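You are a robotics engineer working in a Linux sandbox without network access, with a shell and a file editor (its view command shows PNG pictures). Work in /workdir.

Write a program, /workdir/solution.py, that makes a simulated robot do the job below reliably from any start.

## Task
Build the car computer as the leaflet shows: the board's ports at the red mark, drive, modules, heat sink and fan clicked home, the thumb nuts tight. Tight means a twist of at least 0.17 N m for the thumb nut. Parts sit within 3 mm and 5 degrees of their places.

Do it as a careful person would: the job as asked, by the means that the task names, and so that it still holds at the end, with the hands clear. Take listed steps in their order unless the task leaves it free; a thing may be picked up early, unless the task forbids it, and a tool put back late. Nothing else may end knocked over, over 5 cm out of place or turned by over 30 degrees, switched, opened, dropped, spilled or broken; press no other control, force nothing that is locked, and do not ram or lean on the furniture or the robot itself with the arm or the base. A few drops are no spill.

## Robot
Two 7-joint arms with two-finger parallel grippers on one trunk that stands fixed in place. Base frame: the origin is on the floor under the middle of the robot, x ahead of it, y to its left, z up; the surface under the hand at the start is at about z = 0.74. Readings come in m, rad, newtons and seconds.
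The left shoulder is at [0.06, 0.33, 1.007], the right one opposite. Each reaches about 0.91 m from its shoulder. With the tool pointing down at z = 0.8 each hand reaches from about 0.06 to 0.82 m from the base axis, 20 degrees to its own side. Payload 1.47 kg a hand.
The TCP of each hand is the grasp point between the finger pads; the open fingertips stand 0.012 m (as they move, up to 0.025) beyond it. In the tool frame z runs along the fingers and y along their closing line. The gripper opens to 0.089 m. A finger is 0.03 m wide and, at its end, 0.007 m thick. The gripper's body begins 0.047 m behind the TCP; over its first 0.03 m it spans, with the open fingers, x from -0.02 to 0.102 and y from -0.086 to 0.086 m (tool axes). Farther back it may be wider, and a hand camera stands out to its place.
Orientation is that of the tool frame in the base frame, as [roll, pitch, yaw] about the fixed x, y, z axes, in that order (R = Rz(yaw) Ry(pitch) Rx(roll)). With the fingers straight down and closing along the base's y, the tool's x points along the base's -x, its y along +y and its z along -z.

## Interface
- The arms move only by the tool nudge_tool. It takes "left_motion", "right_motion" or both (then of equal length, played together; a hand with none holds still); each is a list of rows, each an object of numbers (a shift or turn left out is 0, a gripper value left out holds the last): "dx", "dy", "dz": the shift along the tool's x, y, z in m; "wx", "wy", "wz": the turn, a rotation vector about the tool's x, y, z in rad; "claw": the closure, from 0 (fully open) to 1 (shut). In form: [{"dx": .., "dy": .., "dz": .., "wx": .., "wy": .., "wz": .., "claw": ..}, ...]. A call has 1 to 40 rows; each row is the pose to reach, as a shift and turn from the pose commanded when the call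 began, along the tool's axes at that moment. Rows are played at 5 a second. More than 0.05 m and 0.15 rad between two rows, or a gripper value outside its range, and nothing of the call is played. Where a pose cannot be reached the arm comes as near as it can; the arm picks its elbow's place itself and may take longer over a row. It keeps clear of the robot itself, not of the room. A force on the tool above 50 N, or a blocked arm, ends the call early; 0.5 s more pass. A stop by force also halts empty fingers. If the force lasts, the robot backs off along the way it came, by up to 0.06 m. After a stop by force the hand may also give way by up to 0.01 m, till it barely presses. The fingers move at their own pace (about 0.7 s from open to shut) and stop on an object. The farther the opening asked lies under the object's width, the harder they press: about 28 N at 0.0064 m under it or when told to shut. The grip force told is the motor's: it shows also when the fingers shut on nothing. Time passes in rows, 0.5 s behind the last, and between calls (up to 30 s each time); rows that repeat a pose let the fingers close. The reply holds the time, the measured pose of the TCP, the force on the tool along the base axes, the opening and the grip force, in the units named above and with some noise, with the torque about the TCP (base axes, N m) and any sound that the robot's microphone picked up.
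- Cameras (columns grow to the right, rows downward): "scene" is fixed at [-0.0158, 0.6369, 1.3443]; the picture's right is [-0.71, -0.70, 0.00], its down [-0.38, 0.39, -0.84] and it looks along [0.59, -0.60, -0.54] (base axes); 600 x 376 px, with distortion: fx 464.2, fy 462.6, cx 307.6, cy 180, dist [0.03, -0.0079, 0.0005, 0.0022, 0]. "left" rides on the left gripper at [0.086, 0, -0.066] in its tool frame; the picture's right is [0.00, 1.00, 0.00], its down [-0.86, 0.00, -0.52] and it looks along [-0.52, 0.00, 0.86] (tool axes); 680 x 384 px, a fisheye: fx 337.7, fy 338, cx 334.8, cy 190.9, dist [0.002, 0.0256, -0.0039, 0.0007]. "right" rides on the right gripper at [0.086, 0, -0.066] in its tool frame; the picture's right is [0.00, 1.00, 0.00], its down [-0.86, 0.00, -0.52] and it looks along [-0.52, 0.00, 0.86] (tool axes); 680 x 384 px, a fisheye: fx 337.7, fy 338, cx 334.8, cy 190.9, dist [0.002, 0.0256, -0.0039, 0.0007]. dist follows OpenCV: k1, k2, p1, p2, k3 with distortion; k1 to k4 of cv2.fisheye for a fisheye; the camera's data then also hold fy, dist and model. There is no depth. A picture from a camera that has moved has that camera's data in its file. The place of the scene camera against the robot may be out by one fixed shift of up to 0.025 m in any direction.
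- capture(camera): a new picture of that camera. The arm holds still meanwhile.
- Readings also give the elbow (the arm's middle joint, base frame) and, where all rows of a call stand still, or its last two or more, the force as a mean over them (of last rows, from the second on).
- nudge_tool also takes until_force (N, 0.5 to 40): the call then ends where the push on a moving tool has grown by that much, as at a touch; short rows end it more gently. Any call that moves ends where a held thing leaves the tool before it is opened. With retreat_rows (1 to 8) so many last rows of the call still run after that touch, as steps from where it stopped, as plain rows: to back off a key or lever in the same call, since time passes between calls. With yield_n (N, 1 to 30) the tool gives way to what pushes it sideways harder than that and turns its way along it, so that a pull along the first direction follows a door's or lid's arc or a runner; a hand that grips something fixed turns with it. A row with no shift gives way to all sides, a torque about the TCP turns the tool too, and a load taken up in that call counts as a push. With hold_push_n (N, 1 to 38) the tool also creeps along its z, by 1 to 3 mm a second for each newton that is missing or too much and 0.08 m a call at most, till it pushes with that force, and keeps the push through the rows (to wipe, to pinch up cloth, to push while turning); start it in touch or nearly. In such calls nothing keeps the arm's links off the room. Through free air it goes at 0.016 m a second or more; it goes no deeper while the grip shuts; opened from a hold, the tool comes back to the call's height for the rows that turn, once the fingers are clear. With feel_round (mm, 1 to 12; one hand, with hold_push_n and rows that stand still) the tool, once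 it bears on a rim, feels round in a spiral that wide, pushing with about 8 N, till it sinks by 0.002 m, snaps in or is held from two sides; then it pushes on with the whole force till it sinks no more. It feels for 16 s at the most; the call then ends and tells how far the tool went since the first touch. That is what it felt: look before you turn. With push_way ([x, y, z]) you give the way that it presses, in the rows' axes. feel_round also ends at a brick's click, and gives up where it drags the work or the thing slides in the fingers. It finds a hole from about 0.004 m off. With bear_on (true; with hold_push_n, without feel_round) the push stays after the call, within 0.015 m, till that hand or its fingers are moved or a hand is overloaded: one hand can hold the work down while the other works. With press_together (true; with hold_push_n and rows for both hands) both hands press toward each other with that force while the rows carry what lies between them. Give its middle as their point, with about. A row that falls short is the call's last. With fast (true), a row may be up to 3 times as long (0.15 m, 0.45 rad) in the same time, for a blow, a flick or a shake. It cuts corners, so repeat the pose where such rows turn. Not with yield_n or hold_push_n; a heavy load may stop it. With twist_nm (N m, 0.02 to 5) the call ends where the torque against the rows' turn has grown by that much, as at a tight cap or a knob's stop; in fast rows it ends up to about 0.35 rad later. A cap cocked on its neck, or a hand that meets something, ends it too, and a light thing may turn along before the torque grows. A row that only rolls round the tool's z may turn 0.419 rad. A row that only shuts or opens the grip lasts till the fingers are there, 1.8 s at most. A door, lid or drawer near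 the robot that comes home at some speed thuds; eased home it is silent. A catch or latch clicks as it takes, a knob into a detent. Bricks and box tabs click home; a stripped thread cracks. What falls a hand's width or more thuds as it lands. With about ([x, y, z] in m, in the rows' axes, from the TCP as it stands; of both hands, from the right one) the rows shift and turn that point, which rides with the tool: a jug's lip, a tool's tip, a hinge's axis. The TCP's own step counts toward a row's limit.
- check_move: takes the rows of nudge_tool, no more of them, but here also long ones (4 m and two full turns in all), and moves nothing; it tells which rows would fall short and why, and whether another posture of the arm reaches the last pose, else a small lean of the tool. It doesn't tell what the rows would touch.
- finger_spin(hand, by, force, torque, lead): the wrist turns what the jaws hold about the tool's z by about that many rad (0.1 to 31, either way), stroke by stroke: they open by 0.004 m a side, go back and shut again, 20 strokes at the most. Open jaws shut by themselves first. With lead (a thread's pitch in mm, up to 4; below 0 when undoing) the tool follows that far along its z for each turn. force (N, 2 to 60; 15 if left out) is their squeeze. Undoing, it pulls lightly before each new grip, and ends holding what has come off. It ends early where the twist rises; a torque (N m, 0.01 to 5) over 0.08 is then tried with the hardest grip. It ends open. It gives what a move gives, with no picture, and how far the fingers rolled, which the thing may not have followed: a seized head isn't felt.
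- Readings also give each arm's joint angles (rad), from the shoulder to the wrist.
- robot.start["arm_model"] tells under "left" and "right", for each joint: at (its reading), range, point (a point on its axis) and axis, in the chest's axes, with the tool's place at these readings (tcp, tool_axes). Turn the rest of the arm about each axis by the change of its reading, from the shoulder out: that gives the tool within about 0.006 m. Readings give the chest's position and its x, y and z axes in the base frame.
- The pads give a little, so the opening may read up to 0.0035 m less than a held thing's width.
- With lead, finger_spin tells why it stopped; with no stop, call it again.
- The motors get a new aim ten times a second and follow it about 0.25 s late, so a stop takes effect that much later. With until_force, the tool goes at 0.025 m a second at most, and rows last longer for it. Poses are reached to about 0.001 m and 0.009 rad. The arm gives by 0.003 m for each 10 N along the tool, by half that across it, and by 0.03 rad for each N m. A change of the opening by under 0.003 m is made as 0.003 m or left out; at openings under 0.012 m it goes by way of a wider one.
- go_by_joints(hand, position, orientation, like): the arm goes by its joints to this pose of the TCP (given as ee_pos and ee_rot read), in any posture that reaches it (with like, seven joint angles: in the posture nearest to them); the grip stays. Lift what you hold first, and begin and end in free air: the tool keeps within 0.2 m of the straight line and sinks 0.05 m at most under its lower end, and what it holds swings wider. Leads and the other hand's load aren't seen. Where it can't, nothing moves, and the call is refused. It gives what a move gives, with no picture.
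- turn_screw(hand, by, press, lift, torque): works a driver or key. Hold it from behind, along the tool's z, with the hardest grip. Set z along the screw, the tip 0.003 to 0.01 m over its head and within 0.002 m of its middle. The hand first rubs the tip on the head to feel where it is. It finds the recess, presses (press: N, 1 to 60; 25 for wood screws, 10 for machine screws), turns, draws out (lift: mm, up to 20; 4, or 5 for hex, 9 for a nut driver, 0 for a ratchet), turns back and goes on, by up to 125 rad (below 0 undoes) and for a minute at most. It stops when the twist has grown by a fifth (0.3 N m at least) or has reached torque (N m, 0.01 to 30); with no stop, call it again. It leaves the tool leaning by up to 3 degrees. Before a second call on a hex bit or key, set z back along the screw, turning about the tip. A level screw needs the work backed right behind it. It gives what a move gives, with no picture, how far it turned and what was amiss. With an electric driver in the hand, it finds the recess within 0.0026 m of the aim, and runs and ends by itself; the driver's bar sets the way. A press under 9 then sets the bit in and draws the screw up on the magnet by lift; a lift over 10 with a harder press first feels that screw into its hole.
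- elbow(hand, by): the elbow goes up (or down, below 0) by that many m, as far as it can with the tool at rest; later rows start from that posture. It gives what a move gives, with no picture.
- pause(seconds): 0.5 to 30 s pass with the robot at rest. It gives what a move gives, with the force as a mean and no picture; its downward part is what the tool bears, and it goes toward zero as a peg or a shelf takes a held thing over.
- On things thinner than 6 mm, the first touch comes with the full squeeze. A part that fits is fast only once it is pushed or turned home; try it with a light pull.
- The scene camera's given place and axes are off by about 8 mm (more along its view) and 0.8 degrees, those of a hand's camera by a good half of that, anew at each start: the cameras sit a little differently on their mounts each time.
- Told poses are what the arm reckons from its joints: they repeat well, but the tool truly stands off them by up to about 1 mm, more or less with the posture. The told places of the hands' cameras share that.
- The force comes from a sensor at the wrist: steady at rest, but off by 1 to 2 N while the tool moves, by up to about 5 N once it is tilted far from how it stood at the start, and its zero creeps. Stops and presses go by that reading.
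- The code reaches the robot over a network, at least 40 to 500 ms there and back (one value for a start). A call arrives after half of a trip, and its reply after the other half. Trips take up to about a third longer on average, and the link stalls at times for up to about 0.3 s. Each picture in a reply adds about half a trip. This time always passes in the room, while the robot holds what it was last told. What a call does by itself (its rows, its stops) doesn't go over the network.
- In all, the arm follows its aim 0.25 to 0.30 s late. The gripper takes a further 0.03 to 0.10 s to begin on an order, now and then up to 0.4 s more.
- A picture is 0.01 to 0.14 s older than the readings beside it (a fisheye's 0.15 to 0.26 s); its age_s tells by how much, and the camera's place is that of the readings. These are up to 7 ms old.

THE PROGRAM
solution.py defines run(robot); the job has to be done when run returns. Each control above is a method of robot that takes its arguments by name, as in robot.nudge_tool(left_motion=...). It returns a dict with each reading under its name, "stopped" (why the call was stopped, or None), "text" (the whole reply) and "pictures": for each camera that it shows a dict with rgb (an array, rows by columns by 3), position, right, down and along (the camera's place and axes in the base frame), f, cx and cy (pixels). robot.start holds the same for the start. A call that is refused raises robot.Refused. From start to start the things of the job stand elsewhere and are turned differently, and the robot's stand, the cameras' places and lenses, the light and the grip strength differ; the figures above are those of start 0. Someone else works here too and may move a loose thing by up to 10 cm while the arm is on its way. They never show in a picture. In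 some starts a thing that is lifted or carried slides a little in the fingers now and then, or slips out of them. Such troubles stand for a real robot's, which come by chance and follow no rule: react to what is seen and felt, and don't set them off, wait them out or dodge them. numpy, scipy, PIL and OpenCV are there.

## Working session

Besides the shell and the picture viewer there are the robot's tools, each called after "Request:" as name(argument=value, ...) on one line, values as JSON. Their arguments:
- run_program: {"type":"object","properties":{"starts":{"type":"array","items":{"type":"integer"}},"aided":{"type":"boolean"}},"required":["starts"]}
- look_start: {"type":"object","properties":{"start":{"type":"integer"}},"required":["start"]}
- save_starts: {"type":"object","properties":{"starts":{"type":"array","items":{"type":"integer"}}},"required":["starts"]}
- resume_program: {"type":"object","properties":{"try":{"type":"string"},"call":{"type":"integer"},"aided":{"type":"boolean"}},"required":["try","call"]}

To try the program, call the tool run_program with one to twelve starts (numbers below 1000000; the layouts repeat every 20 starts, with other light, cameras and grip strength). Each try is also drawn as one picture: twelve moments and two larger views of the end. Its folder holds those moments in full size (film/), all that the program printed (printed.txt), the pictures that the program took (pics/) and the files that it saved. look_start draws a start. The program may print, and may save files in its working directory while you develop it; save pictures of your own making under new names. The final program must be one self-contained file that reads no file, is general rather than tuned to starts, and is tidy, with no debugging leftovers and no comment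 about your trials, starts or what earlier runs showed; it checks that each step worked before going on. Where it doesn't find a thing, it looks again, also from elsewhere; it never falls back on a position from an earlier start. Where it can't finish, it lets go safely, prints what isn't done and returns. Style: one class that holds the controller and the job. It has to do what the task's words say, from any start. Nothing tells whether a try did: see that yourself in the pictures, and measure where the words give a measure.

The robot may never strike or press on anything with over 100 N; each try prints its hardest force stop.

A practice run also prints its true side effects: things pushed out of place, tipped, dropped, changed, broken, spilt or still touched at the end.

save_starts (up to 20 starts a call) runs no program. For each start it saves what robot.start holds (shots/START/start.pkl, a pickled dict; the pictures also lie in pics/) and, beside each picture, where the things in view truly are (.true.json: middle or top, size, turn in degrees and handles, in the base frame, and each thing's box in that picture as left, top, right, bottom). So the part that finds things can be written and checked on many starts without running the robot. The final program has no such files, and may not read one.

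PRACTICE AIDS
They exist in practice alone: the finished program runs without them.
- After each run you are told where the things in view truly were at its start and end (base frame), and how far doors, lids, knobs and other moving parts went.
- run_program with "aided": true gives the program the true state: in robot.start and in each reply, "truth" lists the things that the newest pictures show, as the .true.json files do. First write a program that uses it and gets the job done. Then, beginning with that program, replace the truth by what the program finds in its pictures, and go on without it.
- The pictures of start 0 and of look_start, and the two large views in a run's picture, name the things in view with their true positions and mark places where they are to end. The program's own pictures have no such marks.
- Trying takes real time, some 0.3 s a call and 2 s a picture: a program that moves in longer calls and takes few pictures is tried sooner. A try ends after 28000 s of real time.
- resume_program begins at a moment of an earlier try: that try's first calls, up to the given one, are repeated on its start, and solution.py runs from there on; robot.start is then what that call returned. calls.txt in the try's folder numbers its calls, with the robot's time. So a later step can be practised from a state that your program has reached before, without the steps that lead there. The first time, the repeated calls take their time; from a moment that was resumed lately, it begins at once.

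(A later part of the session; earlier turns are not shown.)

```bash
cd /workdir; cut -c1-200 runs/011_start25/dev.txt | head -90
```

```text
[  19] calib right 0.87 [531.6  72.8 740.1] [-4.4  4.5 -0.4  0.1  0.5 -0.3]
[  52] calib left 0.88 [531.6  72.7 740. ] [-1.2 -3.9 -1.4  0.3  0.3 -0.4]
[  65]   find board 0.63(0.79)[633 391 766] t0 | rest []
[  65]   find drive 0.74(0.90)[500 438 753] t0 | rest []
[  65]   find fan 0.73(0.78)[489 260 755] t0 | rest [0.73, 0.34, 0.28]
[  65]   find sink 0.61(0.66)[494 340 756] t6 | rest [0.59, 0.25, 0.22]
[  65]   find cover 0.67(0.78)[ 662 -153  768] t0 | rest [0.66, 0.22, 0.15]
[  65]   find spacer 0.86(0.94)[ 554 -238  769] t0 0.83(0.94)[ 568 -155  769] t0 0.80(0.87)[ 530 -201  770] t1 0.80(0.90)[515 -76 769] t0 | rest [0.86, 0.8, 0.31]
[  65]   find nut 0.88(0.96)[ 409 -307  748] t0 0.87(0.93)[ 389 -225  754] t0 0.80(0.87)[ 471 -149  756] t0 0.69(0.86)[444 -68 756] t0 | rest [0.87, 0.85, 0.79]
[  65]   find memory 0.48(0.65)[639 265 764] t4 | rest [0.47, 0.36, 0.32]
[  65]   find power 0.23(0.47)[562 265 765] t0 | rest [0.22, 0.15]
[  65] ===== drive try 0 call 44
[  65] inspect drive v 14
[  97]   find drive 0.66(0.80)[500 438 753] t0 | rest [0.66, 0.26, 0.25]
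[  97] take drive left c0.2 w54 d9 slant 0/0 open 68/68 v16
[ 116]   last 0.74/236 [ 0.6  0.5  0.2 -0.3 -0.2  0. ] w 54.0 held [-0.3  0.   0.7  0.   0.   0. ]
[ 125]   load 0.65/236 [-0.1 -0.1 -0.9 -0.1 -0.2 -0.2] 0.64/236 [-0.4 -0.1 -0.6 -0.  -0.3 -0.2]
[ 125]   base v17 0.84/501 [ 0.2 -0.2  0.4 -0.1 -0.   0. ]
[ 130]   load 0.58/236 [ 0.2 -0.  -0.3 -0.1 -0.1 -0. ] 0.58/236 [ 0.1 -0.  -0.1 -0.  -0.2 -0. ]
[ 130]   base v18 0.76/498 [-0.1  0.  -0.2  0.1 -0.   0. ]
[ 135]     start [-0.8  0.2  8.4  0.   0.3  0.1] F [ 0.1  0.4 -0.6] M [-6.  3.  0.]
[ 136]     down [0.1 0.1 4.  0.2 0.3 0.1] F [ 0.   0.3 -0.2] M [-1.  0. -1.]
[ 139]     ! 84 nudge_tool heard: snap
[ 139]     push 26.0 r0.0 [ 0.3 -0.1 -0.3 -0.   0.1  0.1] F [-2.1  1.  25.3] M [-5.  7.  2.]
[ 141]     push 1.0 r0.0 [ 0.9  2.2 -0.2 -0.   0.1  0.1] F [-0.5  0.3  3. ] M [-2.  2.  0.]
[ 141]     in [ 0.9  2.2 -0.2 -0.   0.1  0.1] F [-0.5  0.3  3. ] M [-2.  2.  0.]
[ 145]   confirm v19 0.68/236 [ 1.4  1.9  0.  -0.  -0.6 -0. ]
[ 145] ===== board try 0 call 89
[ 145] inspect board v 20
[ 154]   find board 0.61(0.78)[633 391 767] t0 | rest [0.61]
[ 154] take board left c0.1 w18 d10 slant 0/0 open 32/32 v22
[ 171]   last 0.76/637 [ 0.4  0.2 -0.3  0.   0.   0.1] w 17.9 held [-0.6 -0.  -0.2 -0.   0.1 -0. ]
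[ 181]   load 0.76/485 [-0.5  0.   0.2  0.  -0.2 -0. ] 0.76/485 [-0.4  0.   0.2 -0.  -0.1 -0. ]
[ 181]   base v23 0.78/276 [ 1.   2.  -0.6  0.   0.   0. ]
[ 183]   load 0.76/485 [-0.1  0.   0.1  0.  -0.  -0. ] 0.76/485 [-0.1 -0.   0.1  0.  -0.  -0. ]
[ 183]   base v24 0.63/271 [ 1.  -0.2  0.   0.  -0.1 -0.2]
[ 188]     start [-0.2 -0.6 61.2 -0.2  0.2  0.5] F [ 0.1  0.  -1.3] M [1. 6. 0.]
[ 190]     down [-0.3 -0.6 59.8 -0.2  0.2  0.4] F [ 0.3 -0.1 -1.2] M [1. 8. 0.]
[ 193]     push 2.5 r0.7 [-0.1 -0.3 48.5 -0.2  0.2  0.4] F [-0.9  0.5 -0.8] M [-5.  4. -4.]
[ 194]     down [-0.5 -0.5 44.6 -0.2  0.3  0.4] F [ 0.   0.5 -0.1] M [-12.  10.  -1.]
[ 199]     push 2.5 r1.4 [ 0.2 -0.2 35.6 -0.1  0.2  0.3] F [-1.   0.4 -1.4] M [ 1. 12. -6.]
[ 202]     down [-0.2  0.   1.  -0.2 -0.   0.4] F [0.1 0.5 0.9] M [ 3.  6. -4.]
[ 202]     in [-0.2  0.   1.  -0.2 -0.   0.4] F [0.1 0.5 0.9] M [ 3.  6. -4.]
[ 206]   confirm v25 0.72/636 [-0.4 -0.1  1.1 -0.2  0.   0.4]
[ 206] ===== power try 0 call 133
[ 206] inspect power v 26
[ 219]   find power 0.28(0.44)[564 265 775] t8 | rest [0.26, 0.26, 0.25]
[ 219] take power left c0.2 w10 d15 slant 8/0 open 24/24 v28
[ 231]   last 0.25/98 [ 0.5  0.4  0.5 -0.8 -0.   2.2] w 24.3 held 
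[ 231] TROUBLE the power has been moved
[ 234] look_round [570.4 260.5 836.8] v 29
[ 250]   chassis [530.1  74.1 740.5] 78.2
[ 250] ===== power try 1 call 162
[ 250] inspect power v 32
[ 264]   find power 0.29(0.47)[563 266 774] t7 | rest [0.28, 0.27, 0.2]
[ 264] take power left c0.2 w10 d15 slant 7/0 open 24/24 v34
[ 285]   last 0.34/98 [ 0.6  0.1  0.6 -0.8  0.1  1.8] w 9.5 held [ 0.3 -0.   0.6 -0.   0.2  0. ]
[ 292]   load 0.49/54 [-1.  -0.1 -1.3  0.  -1.7 -0.1] 0.44/55 [-0.  -0.1 -0.   0.   0.  -0.1]
[ 292]   base v35 0.75/606 [-0.  -0.1  0.6 -0.  -0.1  0.2]
[ 296]   load 0.60/49 [-1.6 -0.1 -0.8  0.1 -2.2 -0.1] 0.52/50 [-0.  -0.1 -0.   0.1  0.  -0.2]
[ 296]   base v36 0.72/499 [ 0.1 -0.4  0.2 -0.   0.  -0. ]
[ 300]     ! 198 nudge_tool heard: snap
[ 301]     start [ 1.  -0.4  8.6 -0.1 -0.  -0. ] F [-2.8  7.3 12.5] M [ 9. 10.  6.]
[ 302]     down [ 0.8 -0.2  8.7 -0.1 -0.1 -0.1] F [-1.4  0.9  2.8] M [-11.   1.  -2.]
[ 306]     push 2.5 r0.7 [ 0.8 -0.4  8.7  0.1 -0.1 -0. ] F [-2.5  0.6  1.3] M [-6.  5.  2.]
[ 307]     down [ 0.8 -0.4  8.7 -0.1 -0.1 -0.1] F [-0.4  0.3  0.5] M [-9.  4. -5.]
[ 311]     push 2.5 r1.4 [ 0.3 -0.4  9.1 -0.1 -0.  -0. ] F [-0.5  0.7 -0.5] M [-12.  -3.  -1.]
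[ 312]     down [ 0.2 -0.4  8.7 -0.1 -0.  -0. ] F [-0.3  0.8  1.1] M [-17.   5.  -6.]
[ 318]     push 2.5 r2.1 [ 0.1 -0.3  9.3 -0.1 -0.1 -0. ] F [ 0.   0.7 -0.6] M [-4.  3.  3.]
[ 319]     down [ 0.1 -0.3  9.  -0.1 -0.1 -0.1] F [-0.3  0.7  0.7] M [-1.  1.  3.]
[ 322]   load 0.67/58 [-0.2  0.   0.1 -0.1 -0.1  0. ] 0.66/49 [-0.   0.  -0.  -0.1  0.   0.1]
[ 322]   base v37 0.62/474 [-0.8  0.2  0.7 -0.3 -0.1  0.3]
[ 327]     start [ 0.5 -0.1  9.  -0.2 -0.3  0.2] F [0.8 4.2 0. ] M [ 2.  1. -5.]
[ 328]     down [ 0.8 -0.8  8.3 -0.2 -0.4  0.2] F [ 0.   1.6 -0.1] M [-8.  8.  1.]
[ 331]     push 2.5 r0.7 [ 0.7 -0.7  8.2 -0.1 -0.3  0.2] F [0.6 1.3 1.1] M [-15.  11.  -5.]
[ 332]     down [ 0.8 -0.6  8.2 -0.1 -0.3  0.2] F [-0.2  1.2  1.7] M [0. 6. 2.]
[ 337]     push 2.5 r1.4 [ 0.8 -0.8  8.2 -0.1 -0.4  0.3] F [0.  0.9 0.8] M [-2.  3.  0.]
[ 338]     down [ 0.8 -0.7  8.2 -0.1 -0.4  0.3] F [0.2 0.7 0.8] M [-8.  0. -2.]
[ 343]     push 2.5 r2.1 [ 0.8 -0.8  8.5 -0.1 -0.4  0.3] F [-0.1  0.8  0.2] M [-4.  5.  0.]
[ 344]     down [ 0.8 -0.7  8.2 -0.1 -0.4  0.2] F [-0.5  0.7  1.5] M [-8.  5. -3.]
[ 347]   load 0.64/59 [-0.2  0.   0.2 -0.2 -0.2  0.1] 0.65/59 [-0.   0.  -0.  -0.2 -0.   0.1]
[ 347]   base v38 0.62/480 [ 0.   0.1  0.5 -0.3 -0.   0.1]
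[ 349]     start [ 2.3 -0.3  9.8 -0.1  0.   0.2] F [-0.4 -1.5  0.7] M [-2.  7.  3.]
[ 350]     down [ 2.2 -0.3  7.3 -0.1  0.1  0. ] F [-0.4 -0.8  1.7] M [-7.  2. -1.]
[ 354]     push 2.5 r0.7 [ 2.2 -0.2  7.4 -0.1  0.1  0. ] F [ 0.3 -0.9  0.6] M [-7.  2.  0.]
[ 355]     down [ 2.2 -0.2  7.4 -0.1  0.1  0. ] F [ 0.2 -0.3  1. ] M [5. 2. 1.]
[ 360]     push 2.5 r1.4 [ 2.2 -0.4  7.4 -0.1  0.1  0. ] F [ 0.7 -1.2  0.5] M [-8.  5. -2.]
[ 361]     down [ 2.3 -0.4  7.4 -0.1  0.1  0. ] F [ 0.3 -0.4  1.8] M [-15.   7.  -7.]
[ 366]     push 2.5 r2.1 [ 2.2 -0.4  7.4 -0.1  0.1  0.2] F [-0.5 -1.   0.7] M [-18.   5.  -9.]
[ 367]     down [ 2.2 -0.5  7.4 -0.1  0.1  0. ] F [-0.3  0.4  1.8] M [5. 5. 1.]
```

```bash
cd /workdir && wc -l src/* dev/* && ls runs
```

```text
   195 src/a_head.py
   118 src/b_shapes.py
    35 src/c2_hand.py
    37 src/c_parts.py
   123 src/d_sight.py
    88 src/e2_grips.py
   256 src/e_find.py
   166 src/f1_move.py
   162 src/f2_see.py
    94 src/f3_plan.py
   219 src/f4_job.py
     4 src/g_run.py
     2 dev/arm.py
    47 dev/ba.py
    46 dev/ba2.py
    46 dev/ba3.py
    43 dev/base0.py
    71 dev/base1.py
    54 dev/cal.pkl
    26 dev/cam0.py
    19 dev/col2.py
    50 dev/collect.py
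     5 dev/corr5.pkl
    91 dev/dims.py
    43 dev/exp1.py
    14 dev/exp2.py
    43 dev/exp3.py
    87 dev/exp_base.py
    20 dev/fake.py
    19 dev/kin0.py
    83 dev/log.py
    33 dev/meas.py
     3 dev/mk.sh
    18 dev/mont.py
    14 dev/mounts.pkl
     1 dev/p10.sh
    11 dev/t1.py
    21 dev/t10.py
     8 dev/t11.py
     3 dev/t2.py
    15 dev/t3.py
     7 dev/t4.py
    12 dev/t5.py
    10 dev/t6.py
    33 dev/t7.py
     9 dev/t8.py
    17 dev/t9.py
  2521 total
002_start0
003_start0
004_start5
005_start9
006_start1
006_start10
006_start13
006_start3
007_start5
008_start5
009_start5
010_start20
010_start21
010_start22
010_start23
010_start24
010_start26
010_start27
010_start28
010_start29
010_start30
010_start32
010_start34
011_start25
011_start27
011_start29
```

```bash
cd /workdir && cat src/a_head.py src/b_shapes.py
```

```text
"""Build the small car computer: drive, board, modules, heat sink, fan, spacers, cover and thumb nuts.

Every part is found by fitting its shape to pictures of the hand cameras, which are calibrated first
on the chassis and on the fingers. A part is measured again in the fingers, against the place where it
goes, before it is set in, and each step is checked by feel and by sight.
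Poses are 4 x 4 matrices in the base frame, in metres; shapes are written in millimetres.
"""
import functools
import itertools
from types import SimpleNamespace

import cv2
import numpy as np
from scipy.spatial.transform import Rotation

MM = 0.001
HANDS = ("left", "right")
UP = np.array([0.0, 0.0, 1.0])
FULL_OPENING = 0.0888


# ---------------------------------------------------------------- poses

def pose(place=(0, 0, 0), turn=(0, 0, 0)):
    """Pose from a place and a rotation vector or matrix."""
    result = np.eye(4)
    result[:3, :3] = turn if np.ndim(turn) == 2 else cv2.Rodrigues(np.asarray(turn, float))[0]
    result[:3, 3] = place
    return result


def shift(x=0.0, y=0.0, z=0.0):
    return pose((x, y, z))


def spin(x=0.0, y=0.0, z=0.0):
    return pose(turn=(x, y, z))


def invert(a):
    return pose(-a[:3, :3].T @ a[:3, 3], a[:3, :3].T)


def carry(a, points):
    return np.asarray(points) @ a[:3, :3].T + a[:3, 3]


def twist(a):
    """A pose as six numbers: its shift and its rotation vector."""
    return np.r_[a[:3, 3], Rotation.from_matrix(a[:3, :3]).as_rotvec()]


def unit(v):
    return v / (np.linalg.norm(v, axis=-1, keepdims=True) + 1e-12)


def swing(a, b):
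    """The shortest rotation that takes direction a to direction b."""
    axis = np.cross(a, b)
    angle = np.arctan2(np.linalg.norm(axis), np.dot(a, b))
    return pose(turn=angle * (unit(axis) if np.linalg.norm(axis) > 1e-9 else np.array([1.0, 0, 0])))


def heading(a):
    return np.arctan2(a[1, 0], a[0, 0])


def tilt(a):
    return np.arccos(np.clip(a[2, 2], -1, 1))


def fingers_down(yaw=0.0, lean=0.0):
    """Tool orientation; at yaw 0 the camera looks along x, and lean swings the fingertips that way."""
    return spin(z=yaw) @ spin(y=np.pi - lean)


def tip_length(opening):
    """How far the fingertips stand beyond the TCP."""
    return np.sqrt(0.055 ** 2 - (opening / 2 - 0.009) ** 2) - 0.030


# ---------------------------------------------------------------- arms

def make_arm(model, chest):
    points = np.array(model["point"]) + chest
    axes = unit(np.array(model["axis"]))
    tool = pose(np.array(model["tcp"]) + chest, np.array(model["tool_axes"]).T)
    return SimpleNamespace(rest=np.array(model["at"]), limits=np.array(model["range"]), points=points,
                           axes=axes, tool=tool, shoulder=points[0], side=-np.sign(axes[0, 2]))


def forward(arm, joints):
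    """The tool's pose, and a point and the direction of each joint's axis."""
    chain, points, axes = np.eye(4), np.zeros((7, 3)), np.zeros((7, 3))
    for k in range(7):
        points[k], axes[k] = carry(chain, arm.points[k]), chain[:3, :3] @ arm.axes[k]
        turn = cv2.Rodrigues(arm.axes[k] * (joints[k] - arm.rest[k]))[0]
        chain = chain @ pose(arm.points[k] - turn @ arm.points[k], turn)
    return chain @ arm.tool, points, axes


def spare_reach(arm, tool):
    """By how much the arm is short of being stretched at this pose."""
    along = tool[:3, 2]
    wrist = tool[:3, 3] - 0.247 * along - arm.shoulder
    axial = wrist @ along
    return 0.649 - np.hypot(axial, np.linalg.norm(wrist - axial * along) - 0.076)


def bearing(arm, point):
    return np.arctan2(point[1] - arm.shoulder[1], point[0] - arm.shoulder[0])


def wrist_roll(arm, tool):
    """About where the last joint stands at this pose."""
    upright = swing(tool[:3, 2], -UP) @ tool @ spin(y=np.pi)
    return (arm.side * (heading(upright) - bearing(arm, carry(tool, -0.247 * UP)))) % (2 * np.pi) - np.pi


def posture(arm, tool):
    """Joint angles for a pose with the elbow up and room to the joints' limits, or None."""
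    if spare_reach(arm, tool) < 0.002:
        return None
    way = bearing(arm, carry(tool, -0.247 * UP))
    lean = np.arcsin(tool[:2, 2] @ [np.cos(way), np.sin(way)])
    joints = np.array([-arm.side * way, 0.3, 0.0, 1.8, 0.0, 1.04 - lean, wrist_roll(arm, tool)])
    ease = np.array([0.0, 0.0, 1.0, 0.0, 0.5, 0.0, 0.0])
    low, high = arm.limits[:, 0] + 0.12, arm.limits[:, 1] - 0.12
    weight = np.array([300, 300, 300, 100, 100, 100])
    for _ in range(40):
        now, points, axes = forward(arm, joints)
        miss = np.r_[tool[:3, 3] - now[:3, 3], twist(tool @ invert(now))[3:]]
        slope = np.r_[np.cross(axes, now[:3, 3] - points).T, axes.T] * weight[:, None]
        excess = np.clip(joints, low, high) - joints
        stiff = 100.0 * (excess != 0)
        step = np.linalg.solve(slope.T @ slope + np.diag(ease + stiff + 0.3),
                               slope.T @ (miss * weight) - ease * joints + stiff * excess)
        joints = joints + step * min(1.0, 0.4 / (np.abs(step).max() + 1e-9))
        if np.abs(step).max() < 2e-3:
            break
    reached = np.abs(miss[:3]).max() < 0.001 and np.abs(miss[3:]).max() < 0.005
    return joints if reached and np.abs(excess).max() < 0.04 and abs(joints[2]) < 0.9 else None


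def raised(arm, tool, height):
    """The pose lifted to at least that height, and drawn in as far as the arm's reach demands."""
    tool = shift(z=max(height - tool[2, 3], 0)) @ tool
    inward = unit((arm.shoulder - tool[:3, 3]) * [1, 1, 0])
    return shift(*(inward * 1.1 * max(0.004 - spare_reach(arm, tool), 0))) @ tool


# ---------------------------------------------------------------- cameras

def to_pixels(view, points):
    """Pixels of points given in the camera's frame (fisheye model)."""
    radius = np.hypot(points[..., 0], points[..., 1]) + 1e-9
    angle = np.minimum(np.arctan2(radius, points[..., 2]), 1.6)
    a2, k = angle * angle, view.dist
    bent = angle * (1 + a2 * (k[0] + a2 * (k[1] + a2 * (k[2] + a2 * k[3]))))
    return points[..., :2] * (bent / radius)[..., None] * view.focal + view.centre


def to_rays(view, pixels):
    """Unit rays in the camera's frame."""
    flat = (np.asarray(pixels, float) - view.centre) / view.focal
    bent = np.hypot(flat[..., 0], flat[..., 1]) + 1e-9
    angle, k = bent, view.dist
    for _ in range(6):
        a2 = angle * angle
        angle = bent / (1 + a2 * (k[0] + a2 * (k[1] + a2 * (k[2] + a2 * k[3]))))
    return np.concatenate([flat * (np.sin(angle) / bent)[..., None], np.cos(angle)[..., None]], -1)


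def camera_of(view):
    return view.tool @ view.eye.mount


def project(view, points):
    return to_pixels(view, carry(invert(camera_of(view)), points))


def on_level(view, pixels, height):
    """Where the rays of these pixels meet a level plane."""
    camera = camera_of(view)
    rays = to_rays(view, pixels) @ camera[:3, :3].T
    return camera[:3, 3] + rays * ((height - camera[2, 3]) / np.minimum(rays[..., 2], -0.05))[..., None]


def sample(image, pixels):
    """Bilinear samples of an image; zero outside it."""
    flat = np.asarray(pixels, np.float32).reshape(-1, 2)
    count = len(flat)
    grid = np.resize(flat, (count // 1024 + 1, 1024, 2)) if count else np.zeros((1, 1, 2), np.float32)
    values = cv2.remap(image, grid, None, cv2.INTER_LINEAR)
    return values.reshape(-1, *image.shape[2:])[:count].reshape(*np.shape(pixels)[:-1], *image.shape[2:])


# ---------------------------------------------------------------- shapes

def box(colour, x0, x1, y0, y1, z0, z1):
    return [(colour, False, np.array([x0, y0, z0]) * MM, np.array([x1, y1, z1]) * MM)]


def rod(colour, x, y, radius, z0, z1):
    return [(colour, True, np.array([x - radius, y - radius, z0]) * MM, np.array([x + radius, y + radius, z1]) * MM)]


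def frame(colour, x0, x1, y0, y1, z0, z1, wall):
    return (box(colour, x0, x1, y0, y0 + wall, z0, z1) + box(colour, x0, x1, y1 - wall, y1, z0, z1)
            + box(colour, x0, x0 + wall, y0, y1, z0, z1) + box(colour, x1 - wall, x1, y0, y1, z0, z1))


def both_ways(solids):
    """The solids together with their copies turned by half a turn."""
    flip = np.array([-1, -1, 1])
    return solids + [(colour, is_round, np.minimum(low * flip, high * flip), np.maximum(low * flip, high * flip))
                     for colour, is_round, low, high in solids]


def make_shape(solids, spacing=2.5):
    """A union of boxes and upright rods, with points along their edges and the two faces that meet there."""
    rows, eye = [], np.eye(3)
    for index, (colour, is_round, low, high) in enumerate(solids):
        middle, half = (low + high) / 2, (high - low) / 2
        if colour is None:
            continue
        if is_round:
            for angle in np.arange(0, 2 * np.pi, min(0.4, spacing * MM / half[0])):
                out = np.array([np.cos(angle), np.sin(angle), 0.0])
                rows += [(index, *(middle + out * half[0] + s * half[2] * UP), *out, *(s * UP)) for s in (-1, 1)]
            for z in np.arange(low[2] + MM, high[2] - MM, spacing * MM):
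                rows += [(index, middle[0], middle[1], z, 0, 0, 0, 0, 0, s) for s in (-1, 1)]
            continue
        for k in range(3):
            count = int((2 * half[k] - 1.5 * MM) / (spacing * MM) + 0.7)
            steps = ((np.arange(count) + 0.5) / max(count, 1) * 2 - 1) * (half[k] - 0.75 * MM)
            for a, b in itertools.product((eye[k - 1], -eye[k - 1]), (eye[k - 2], -eye[k - 2])):
                rows += [(index, *(middle + (a + b) * half + step * eye[k]), *a, *b) for step in steps]
    rows = np.array(rows).reshape(-1, 10)
    colours, is_round, low, high = zip(*solids)
    first, last = np.min(low, axis=0), np.max(high, axis=0)
    return SimpleNamespace(colours=np.array([colour or "" for colour in colours]), round=np.array(is_round),
                           low=np.array(low), high=np.array(high), middle=(first + last) / 2,
                           half=(last - first) / 2, radius=np.linalg.norm(last - first) / 2,
                           owner=rows[:, 0].astype(int), points=rows[:, 1:4], face_a=rows[:, 4:7], face_b=rows[:, 7:])


def ray_depths(shape, origin, rays):
    """For each ray and solid, the distance at which the ray enters it, or infinity."""
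    slow = 1 / np.where(np.abs(rays) < 1e-9, 1e-9, rays)[:, None, :]
    near, far = (shape.low - origin) * slow, (shape.high - origin) * slow
    near, far = np.minimum(near, far), np.maximum(near, far)
    enter = np.maximum(np.maximum(near[..., 0], near[..., 1]), near[..., 2])
    leave = np.minimum(np.minimum(far[..., 0], far[..., 1]), far[..., 2])
    if shape.round.any():
        low, high = shape.low[shape.round], shape.high[shape.round]
        offset = (low + high)[:, :2] / 2 - origin[:2]
        flat = np.sum(rays[:, :2] ** 2, 1, keepdims=True) + 1e-12
        along = rays[:, :2] @ offset.T / flat
        square = along ** 2 - (np.sum(offset ** 2, 1) - ((high - low)[:, 0] / 2) ** 2) / flat
        chord = np.sqrt(np.maximum(square, 0))
        enter[:, shape.round] = np.maximum(enter[:, shape.round], along - chord)
        leave[:, shape.round] = np.minimum(leave[:, shape.round], along + chord)
    return np.where((enter < leave) & (enter > 0), enter, np.inf)


def clearance(shape, points):
    """Distance of each point from the shape; negative inside."""
    offset = np.abs(points[:, None, :] - (shape.low + shape.high) / 2)
    half = (shape.high - shape.low) / 2
    beyond = offset - half
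    radial = np.hypot(offset[..., 0], offset[..., 1]) - half[:, 0]
    beyond[..., 0] = np.where(shape.round, radial, beyond[..., 0])
    beyond[..., 1] = np.where(shape.round, -1.0, beyond[..., 1])
    return (np.linalg.norm(np.maximum(beyond, 0), axis=2) + np.minimum(beyond.max(2), 0)).min(1)


def distance_from(obstacles, points):
    """Distance of each point from the nearest of some shapes with their poses."""
    return np.min([clearance(shape, carry(invert(place), points)) for shape, place in obstacles], axis=0)


def gap(bodies, obstacles, enough):
    """The least distance between two lists of shapes with their poses, as far as it is less than enough."""
    least = enough
    for (shape, place), (other, at) in itertools.product(bodies, obstacles):
        relative = invert(at) @ place
        if np.linalg.norm(carry(relative, shape.middle) - other.middle) > shape.radius + other.radius + least:
            continue
        for solid, points in ((other, carry(relative, shape.points)), (shape, carry(invert(relative), other.points))):
            points = points[np.all(np.abs(points - solid.middle) < solid.half + max(least, 0), axis=1)]
            least = clearance(solid, points).min(initial=least)
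    return least


def contour(shape, origin):
    """The outline of each solid as seen from a point: edge points, directions, outward normals and solids."""
    points, a, b = shape.points.copy(), shape.face_a.copy(), shape.face_b
    tangents = np.cross(a, b)
    flank = ~a.any(1)
    if flank.any():
        radius = (shape.high - shape.low)[shape.owner[flank], :1] / 2
        toward = (origin - points[flank]) * [1, 1, 0]
        ratio = np.minimum(radius / (np.linalg.norm(toward, axis=1, keepdims=True) + 1e-9), 1)
        a[flank] = unit(toward) * ratio + np.cross(b[flank], unit(toward)) * np.sqrt(1 - ratio ** 2)
        points[flank] += a[flank] * radius
        tangents[flank] = UP
    sight = unit(origin - points)
    keep = np.where(flank, np.abs(sight[:, 2]) < 0.98, (np.sum(a * sight, 1) > 0) != (np.sum(b * sight, 1) > 0))
    keep &= np.abs(np.sum(tangents * sight, 1)) < 0.98
    outward = unit(np.cross(tangents, sight))
    outward *= np.sign(np.sum(outward * np.where(flank[:, None], a, a + b), 1))[:, None]
    return np.flatnonzero(keep), points[keep], tangents[keep], outward[keep]
```

```bash
cd /workdir && cat src/c_parts.py src/c2_hand.py
```

```text
# ---------------------------------------------------------------- the parts, each with its origin under its middle

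POSTS = [(x, y) for x in (-56, 56) for y in (-46, 46)]
SOLIDS = dict(
    chassis=box("grey", -90, 90, -75, 75, 6.4, 9.4) + box("red", -35, 35, 62, 71, 10, 13.5)
    + both_ways(box("black", 39.4, 43, -31, 31, 10, 15.7) + box("black", 24, 43, 27.4, 31, 10, 15.7)
                + box("black", 24, 43, -31, -27.4, 10, 15.7))
    + sum((rod("yellow", x, y, 5.6, 10, 29) + rod("metal", x, y, 2.9, 29, 87.7) for x, y in POSTS), []),
    drive=box("grey", -38.6, 38.6, -26.6, 26.6, 0, 9.3) + box("white", -30, 30, -21, 8.6, 9.5, 9.52)
    + box("blue", -30, 30, 8.6, 21, 9.5, 9.52),
    board=box("green", -66, 66, -56, 56, 0.4, 2) + sum((rod("hole", x, y, 3.7, 2, 2.02) for x, y in POSTS), [])
    + sum((box("metal", x - 8.8, x + 8.8, 37, 54.8, 2, 18) for x in (-20, 0, 20)), [])
    + frame("black", -44, 8, -23, 29, 2, 6.7, 2.5) + box("metal", -33, -3, -12, 18, 2, 4)
    + frame("yellow", 31, 41, -37, 37, 2, 8.8, 2.5) + frame("white", -30, 20, -52, -36, 2, 8.8, 2.5),
    power=box("white", -22, 22, -5, 5, 0, 12) + box("yellow", -22, 22, -0.8, 0.8, 12, 33)
    + both_ways(box("grey", -17.5, -6.5, -4.8, -0.8, 17.8, 28.6)),
    memory=box("green", -0.8, 0.8, -34, 34, 0, 30)
    + sum((box("chip", -2, 2, y - 6, y + 6, 8.3, 25.5) for y in (-24, -8, 8, 24)), []),
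    sink=box("metal", -22.8, 22.8, -22.8, 22.8, 0, 15) + frame("black", -23, 23, -23, 23, 15, 18, 2.5),
    fan=box("black", -19.8, 19.8, -19.8, 19.8, 0.5, 11.5) + rod("blue", 0, 0, 7, 11.5, 11.8),
    spacer=rod("red", 0, 0, 7, 0, 42) + rod("hole", 0, 0, 3.6, -0.02, 0) + rod("hole", 0, 0, 3.6, 42, 42.02),
    cover=box("glass", -68, 68, -58, 58, 0.5, 4) + box("metal", -23.8, 23.8, -5.6, 5.6, 4, 21.8)
    + sum((rod("hole", x, y, 3.7, 4, 4.02) for x, y in POSTS), []),
    nut=rod("yellow", 0, 0, 12.5, 6, 15) + rod("yellow", 0, 0, 7, 0, 6)
    + rod("hole", 0, 0, 3.2, -0.02, 0) + rod("hole", 0, 0, 3.2, 15, 15.02),
    left_mat=box("brown", -130, 130, -135, 135, 0, 8) + box("pale", 15, 105, 11, 19, 8, 17)
    + box("pale", 15, 105, 81, 89, 8, 17) + frame("pale", 34.5, 115.5, -83.5, -66.5, 8, 16, 5.5)
    + frame("pale", -13, 9, -108, -52, 8, 14, 4.5),
    right_mat=box("brown", -130, 130, -110, 110, 0, 8) + box("pale", 20, 110, -39, -31, 8, 17)
    + box("pale", 20, 110, 31, 39, 8, 17) + sum((rod("pale", -40, y, 2, 8, 16) for y in (-78, -26, 26, 78)), []),
    leaflet=box("white", 7, 307, -210, 210, 0, 2) + box(None, 0, 7, -210, 210, 0, 2),
    room=box(None, 0, 1000, 0, 1200, -40, 0) + box(None, -600, 1000, -100, 0, -40, 900),
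)
LEAFLET_SLOPE = 1.05
SHAPES = {name: make_shape(solids) for name, solids in SOLIDS.items()}


# ---------------------------------------------------------------- the gripper, in the tool's frame

MOUNT = pose([0.0864, 0, -0.0664], [-0.426, -0.426, 1.5284])
MOUNT_SPREAD = np.array([0.005, 0.005, 0.010, 0.008, 0.008, 0.008])
VIEW_SPREAD = np.array([0.0003, 0.0003, 0.0003, 0.0013, 0.0013, 0.0013])


@functools.lru_cache(maxsize=64)
def finger_shape(opening):
    side, tip = opening / 2 / MM, tip_length(opening) / MM
    return make_shape(both_ways(box("black", -14.6, 15, side + 0.15, side + 7.6, tip - 26, tip - 2.2)
                                + box(None, -17, 17, side - 2, side + 30, tip - 60, tip - 25.9)
                                + box(None, -11, 16, side + 7.6, side + 30, tip - 26, tip - 7)), spacing=1.5)


@functools.lru_cache(maxsize=64)
def gripper_shape(opening):
    """What hides the view of the hand's own camera."""
    side, tip = opening / 2 / MM, tip_length(opening) / MM
    return make_shape(both_ways(box(None, -17, 17, side - 0.3, side + 9, tip - 42, tip + 1)
                                + box(None, -11, 11, side + 2, side + 16, tip - 50, tip - 4)
                                + box(None, -14, 14, side - 6, side + 46, tip - 90, tip - 38)))


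@functools.lru_cache(maxsize=64)
def hull_shape(opening):
    """The room that the gripper and the wrist take up."""
    side, tip = opening / 2 / MM, tip_length(opening) / MM
    finger = box("black", -15, 15, side, side + 7.6, tip - 40, tip)
    for out, behind in ((13, 8), (22, 30), (33, 42), (46, 52)):
        finger += box("black", -10, 10, side + 7, side + out, tip - behind - 36, tip - behind)
    return make_shape(both_ways(finger) + box("black", -22, 27, -54, 54, -75, -47) + box("black", -54, 39, -54, 54, -150, -70)
                      + box("black", 27, 106, -17, 17, -100, -53) + rod("black", 0, 0, 50, -290, -150), spacing=4)
```

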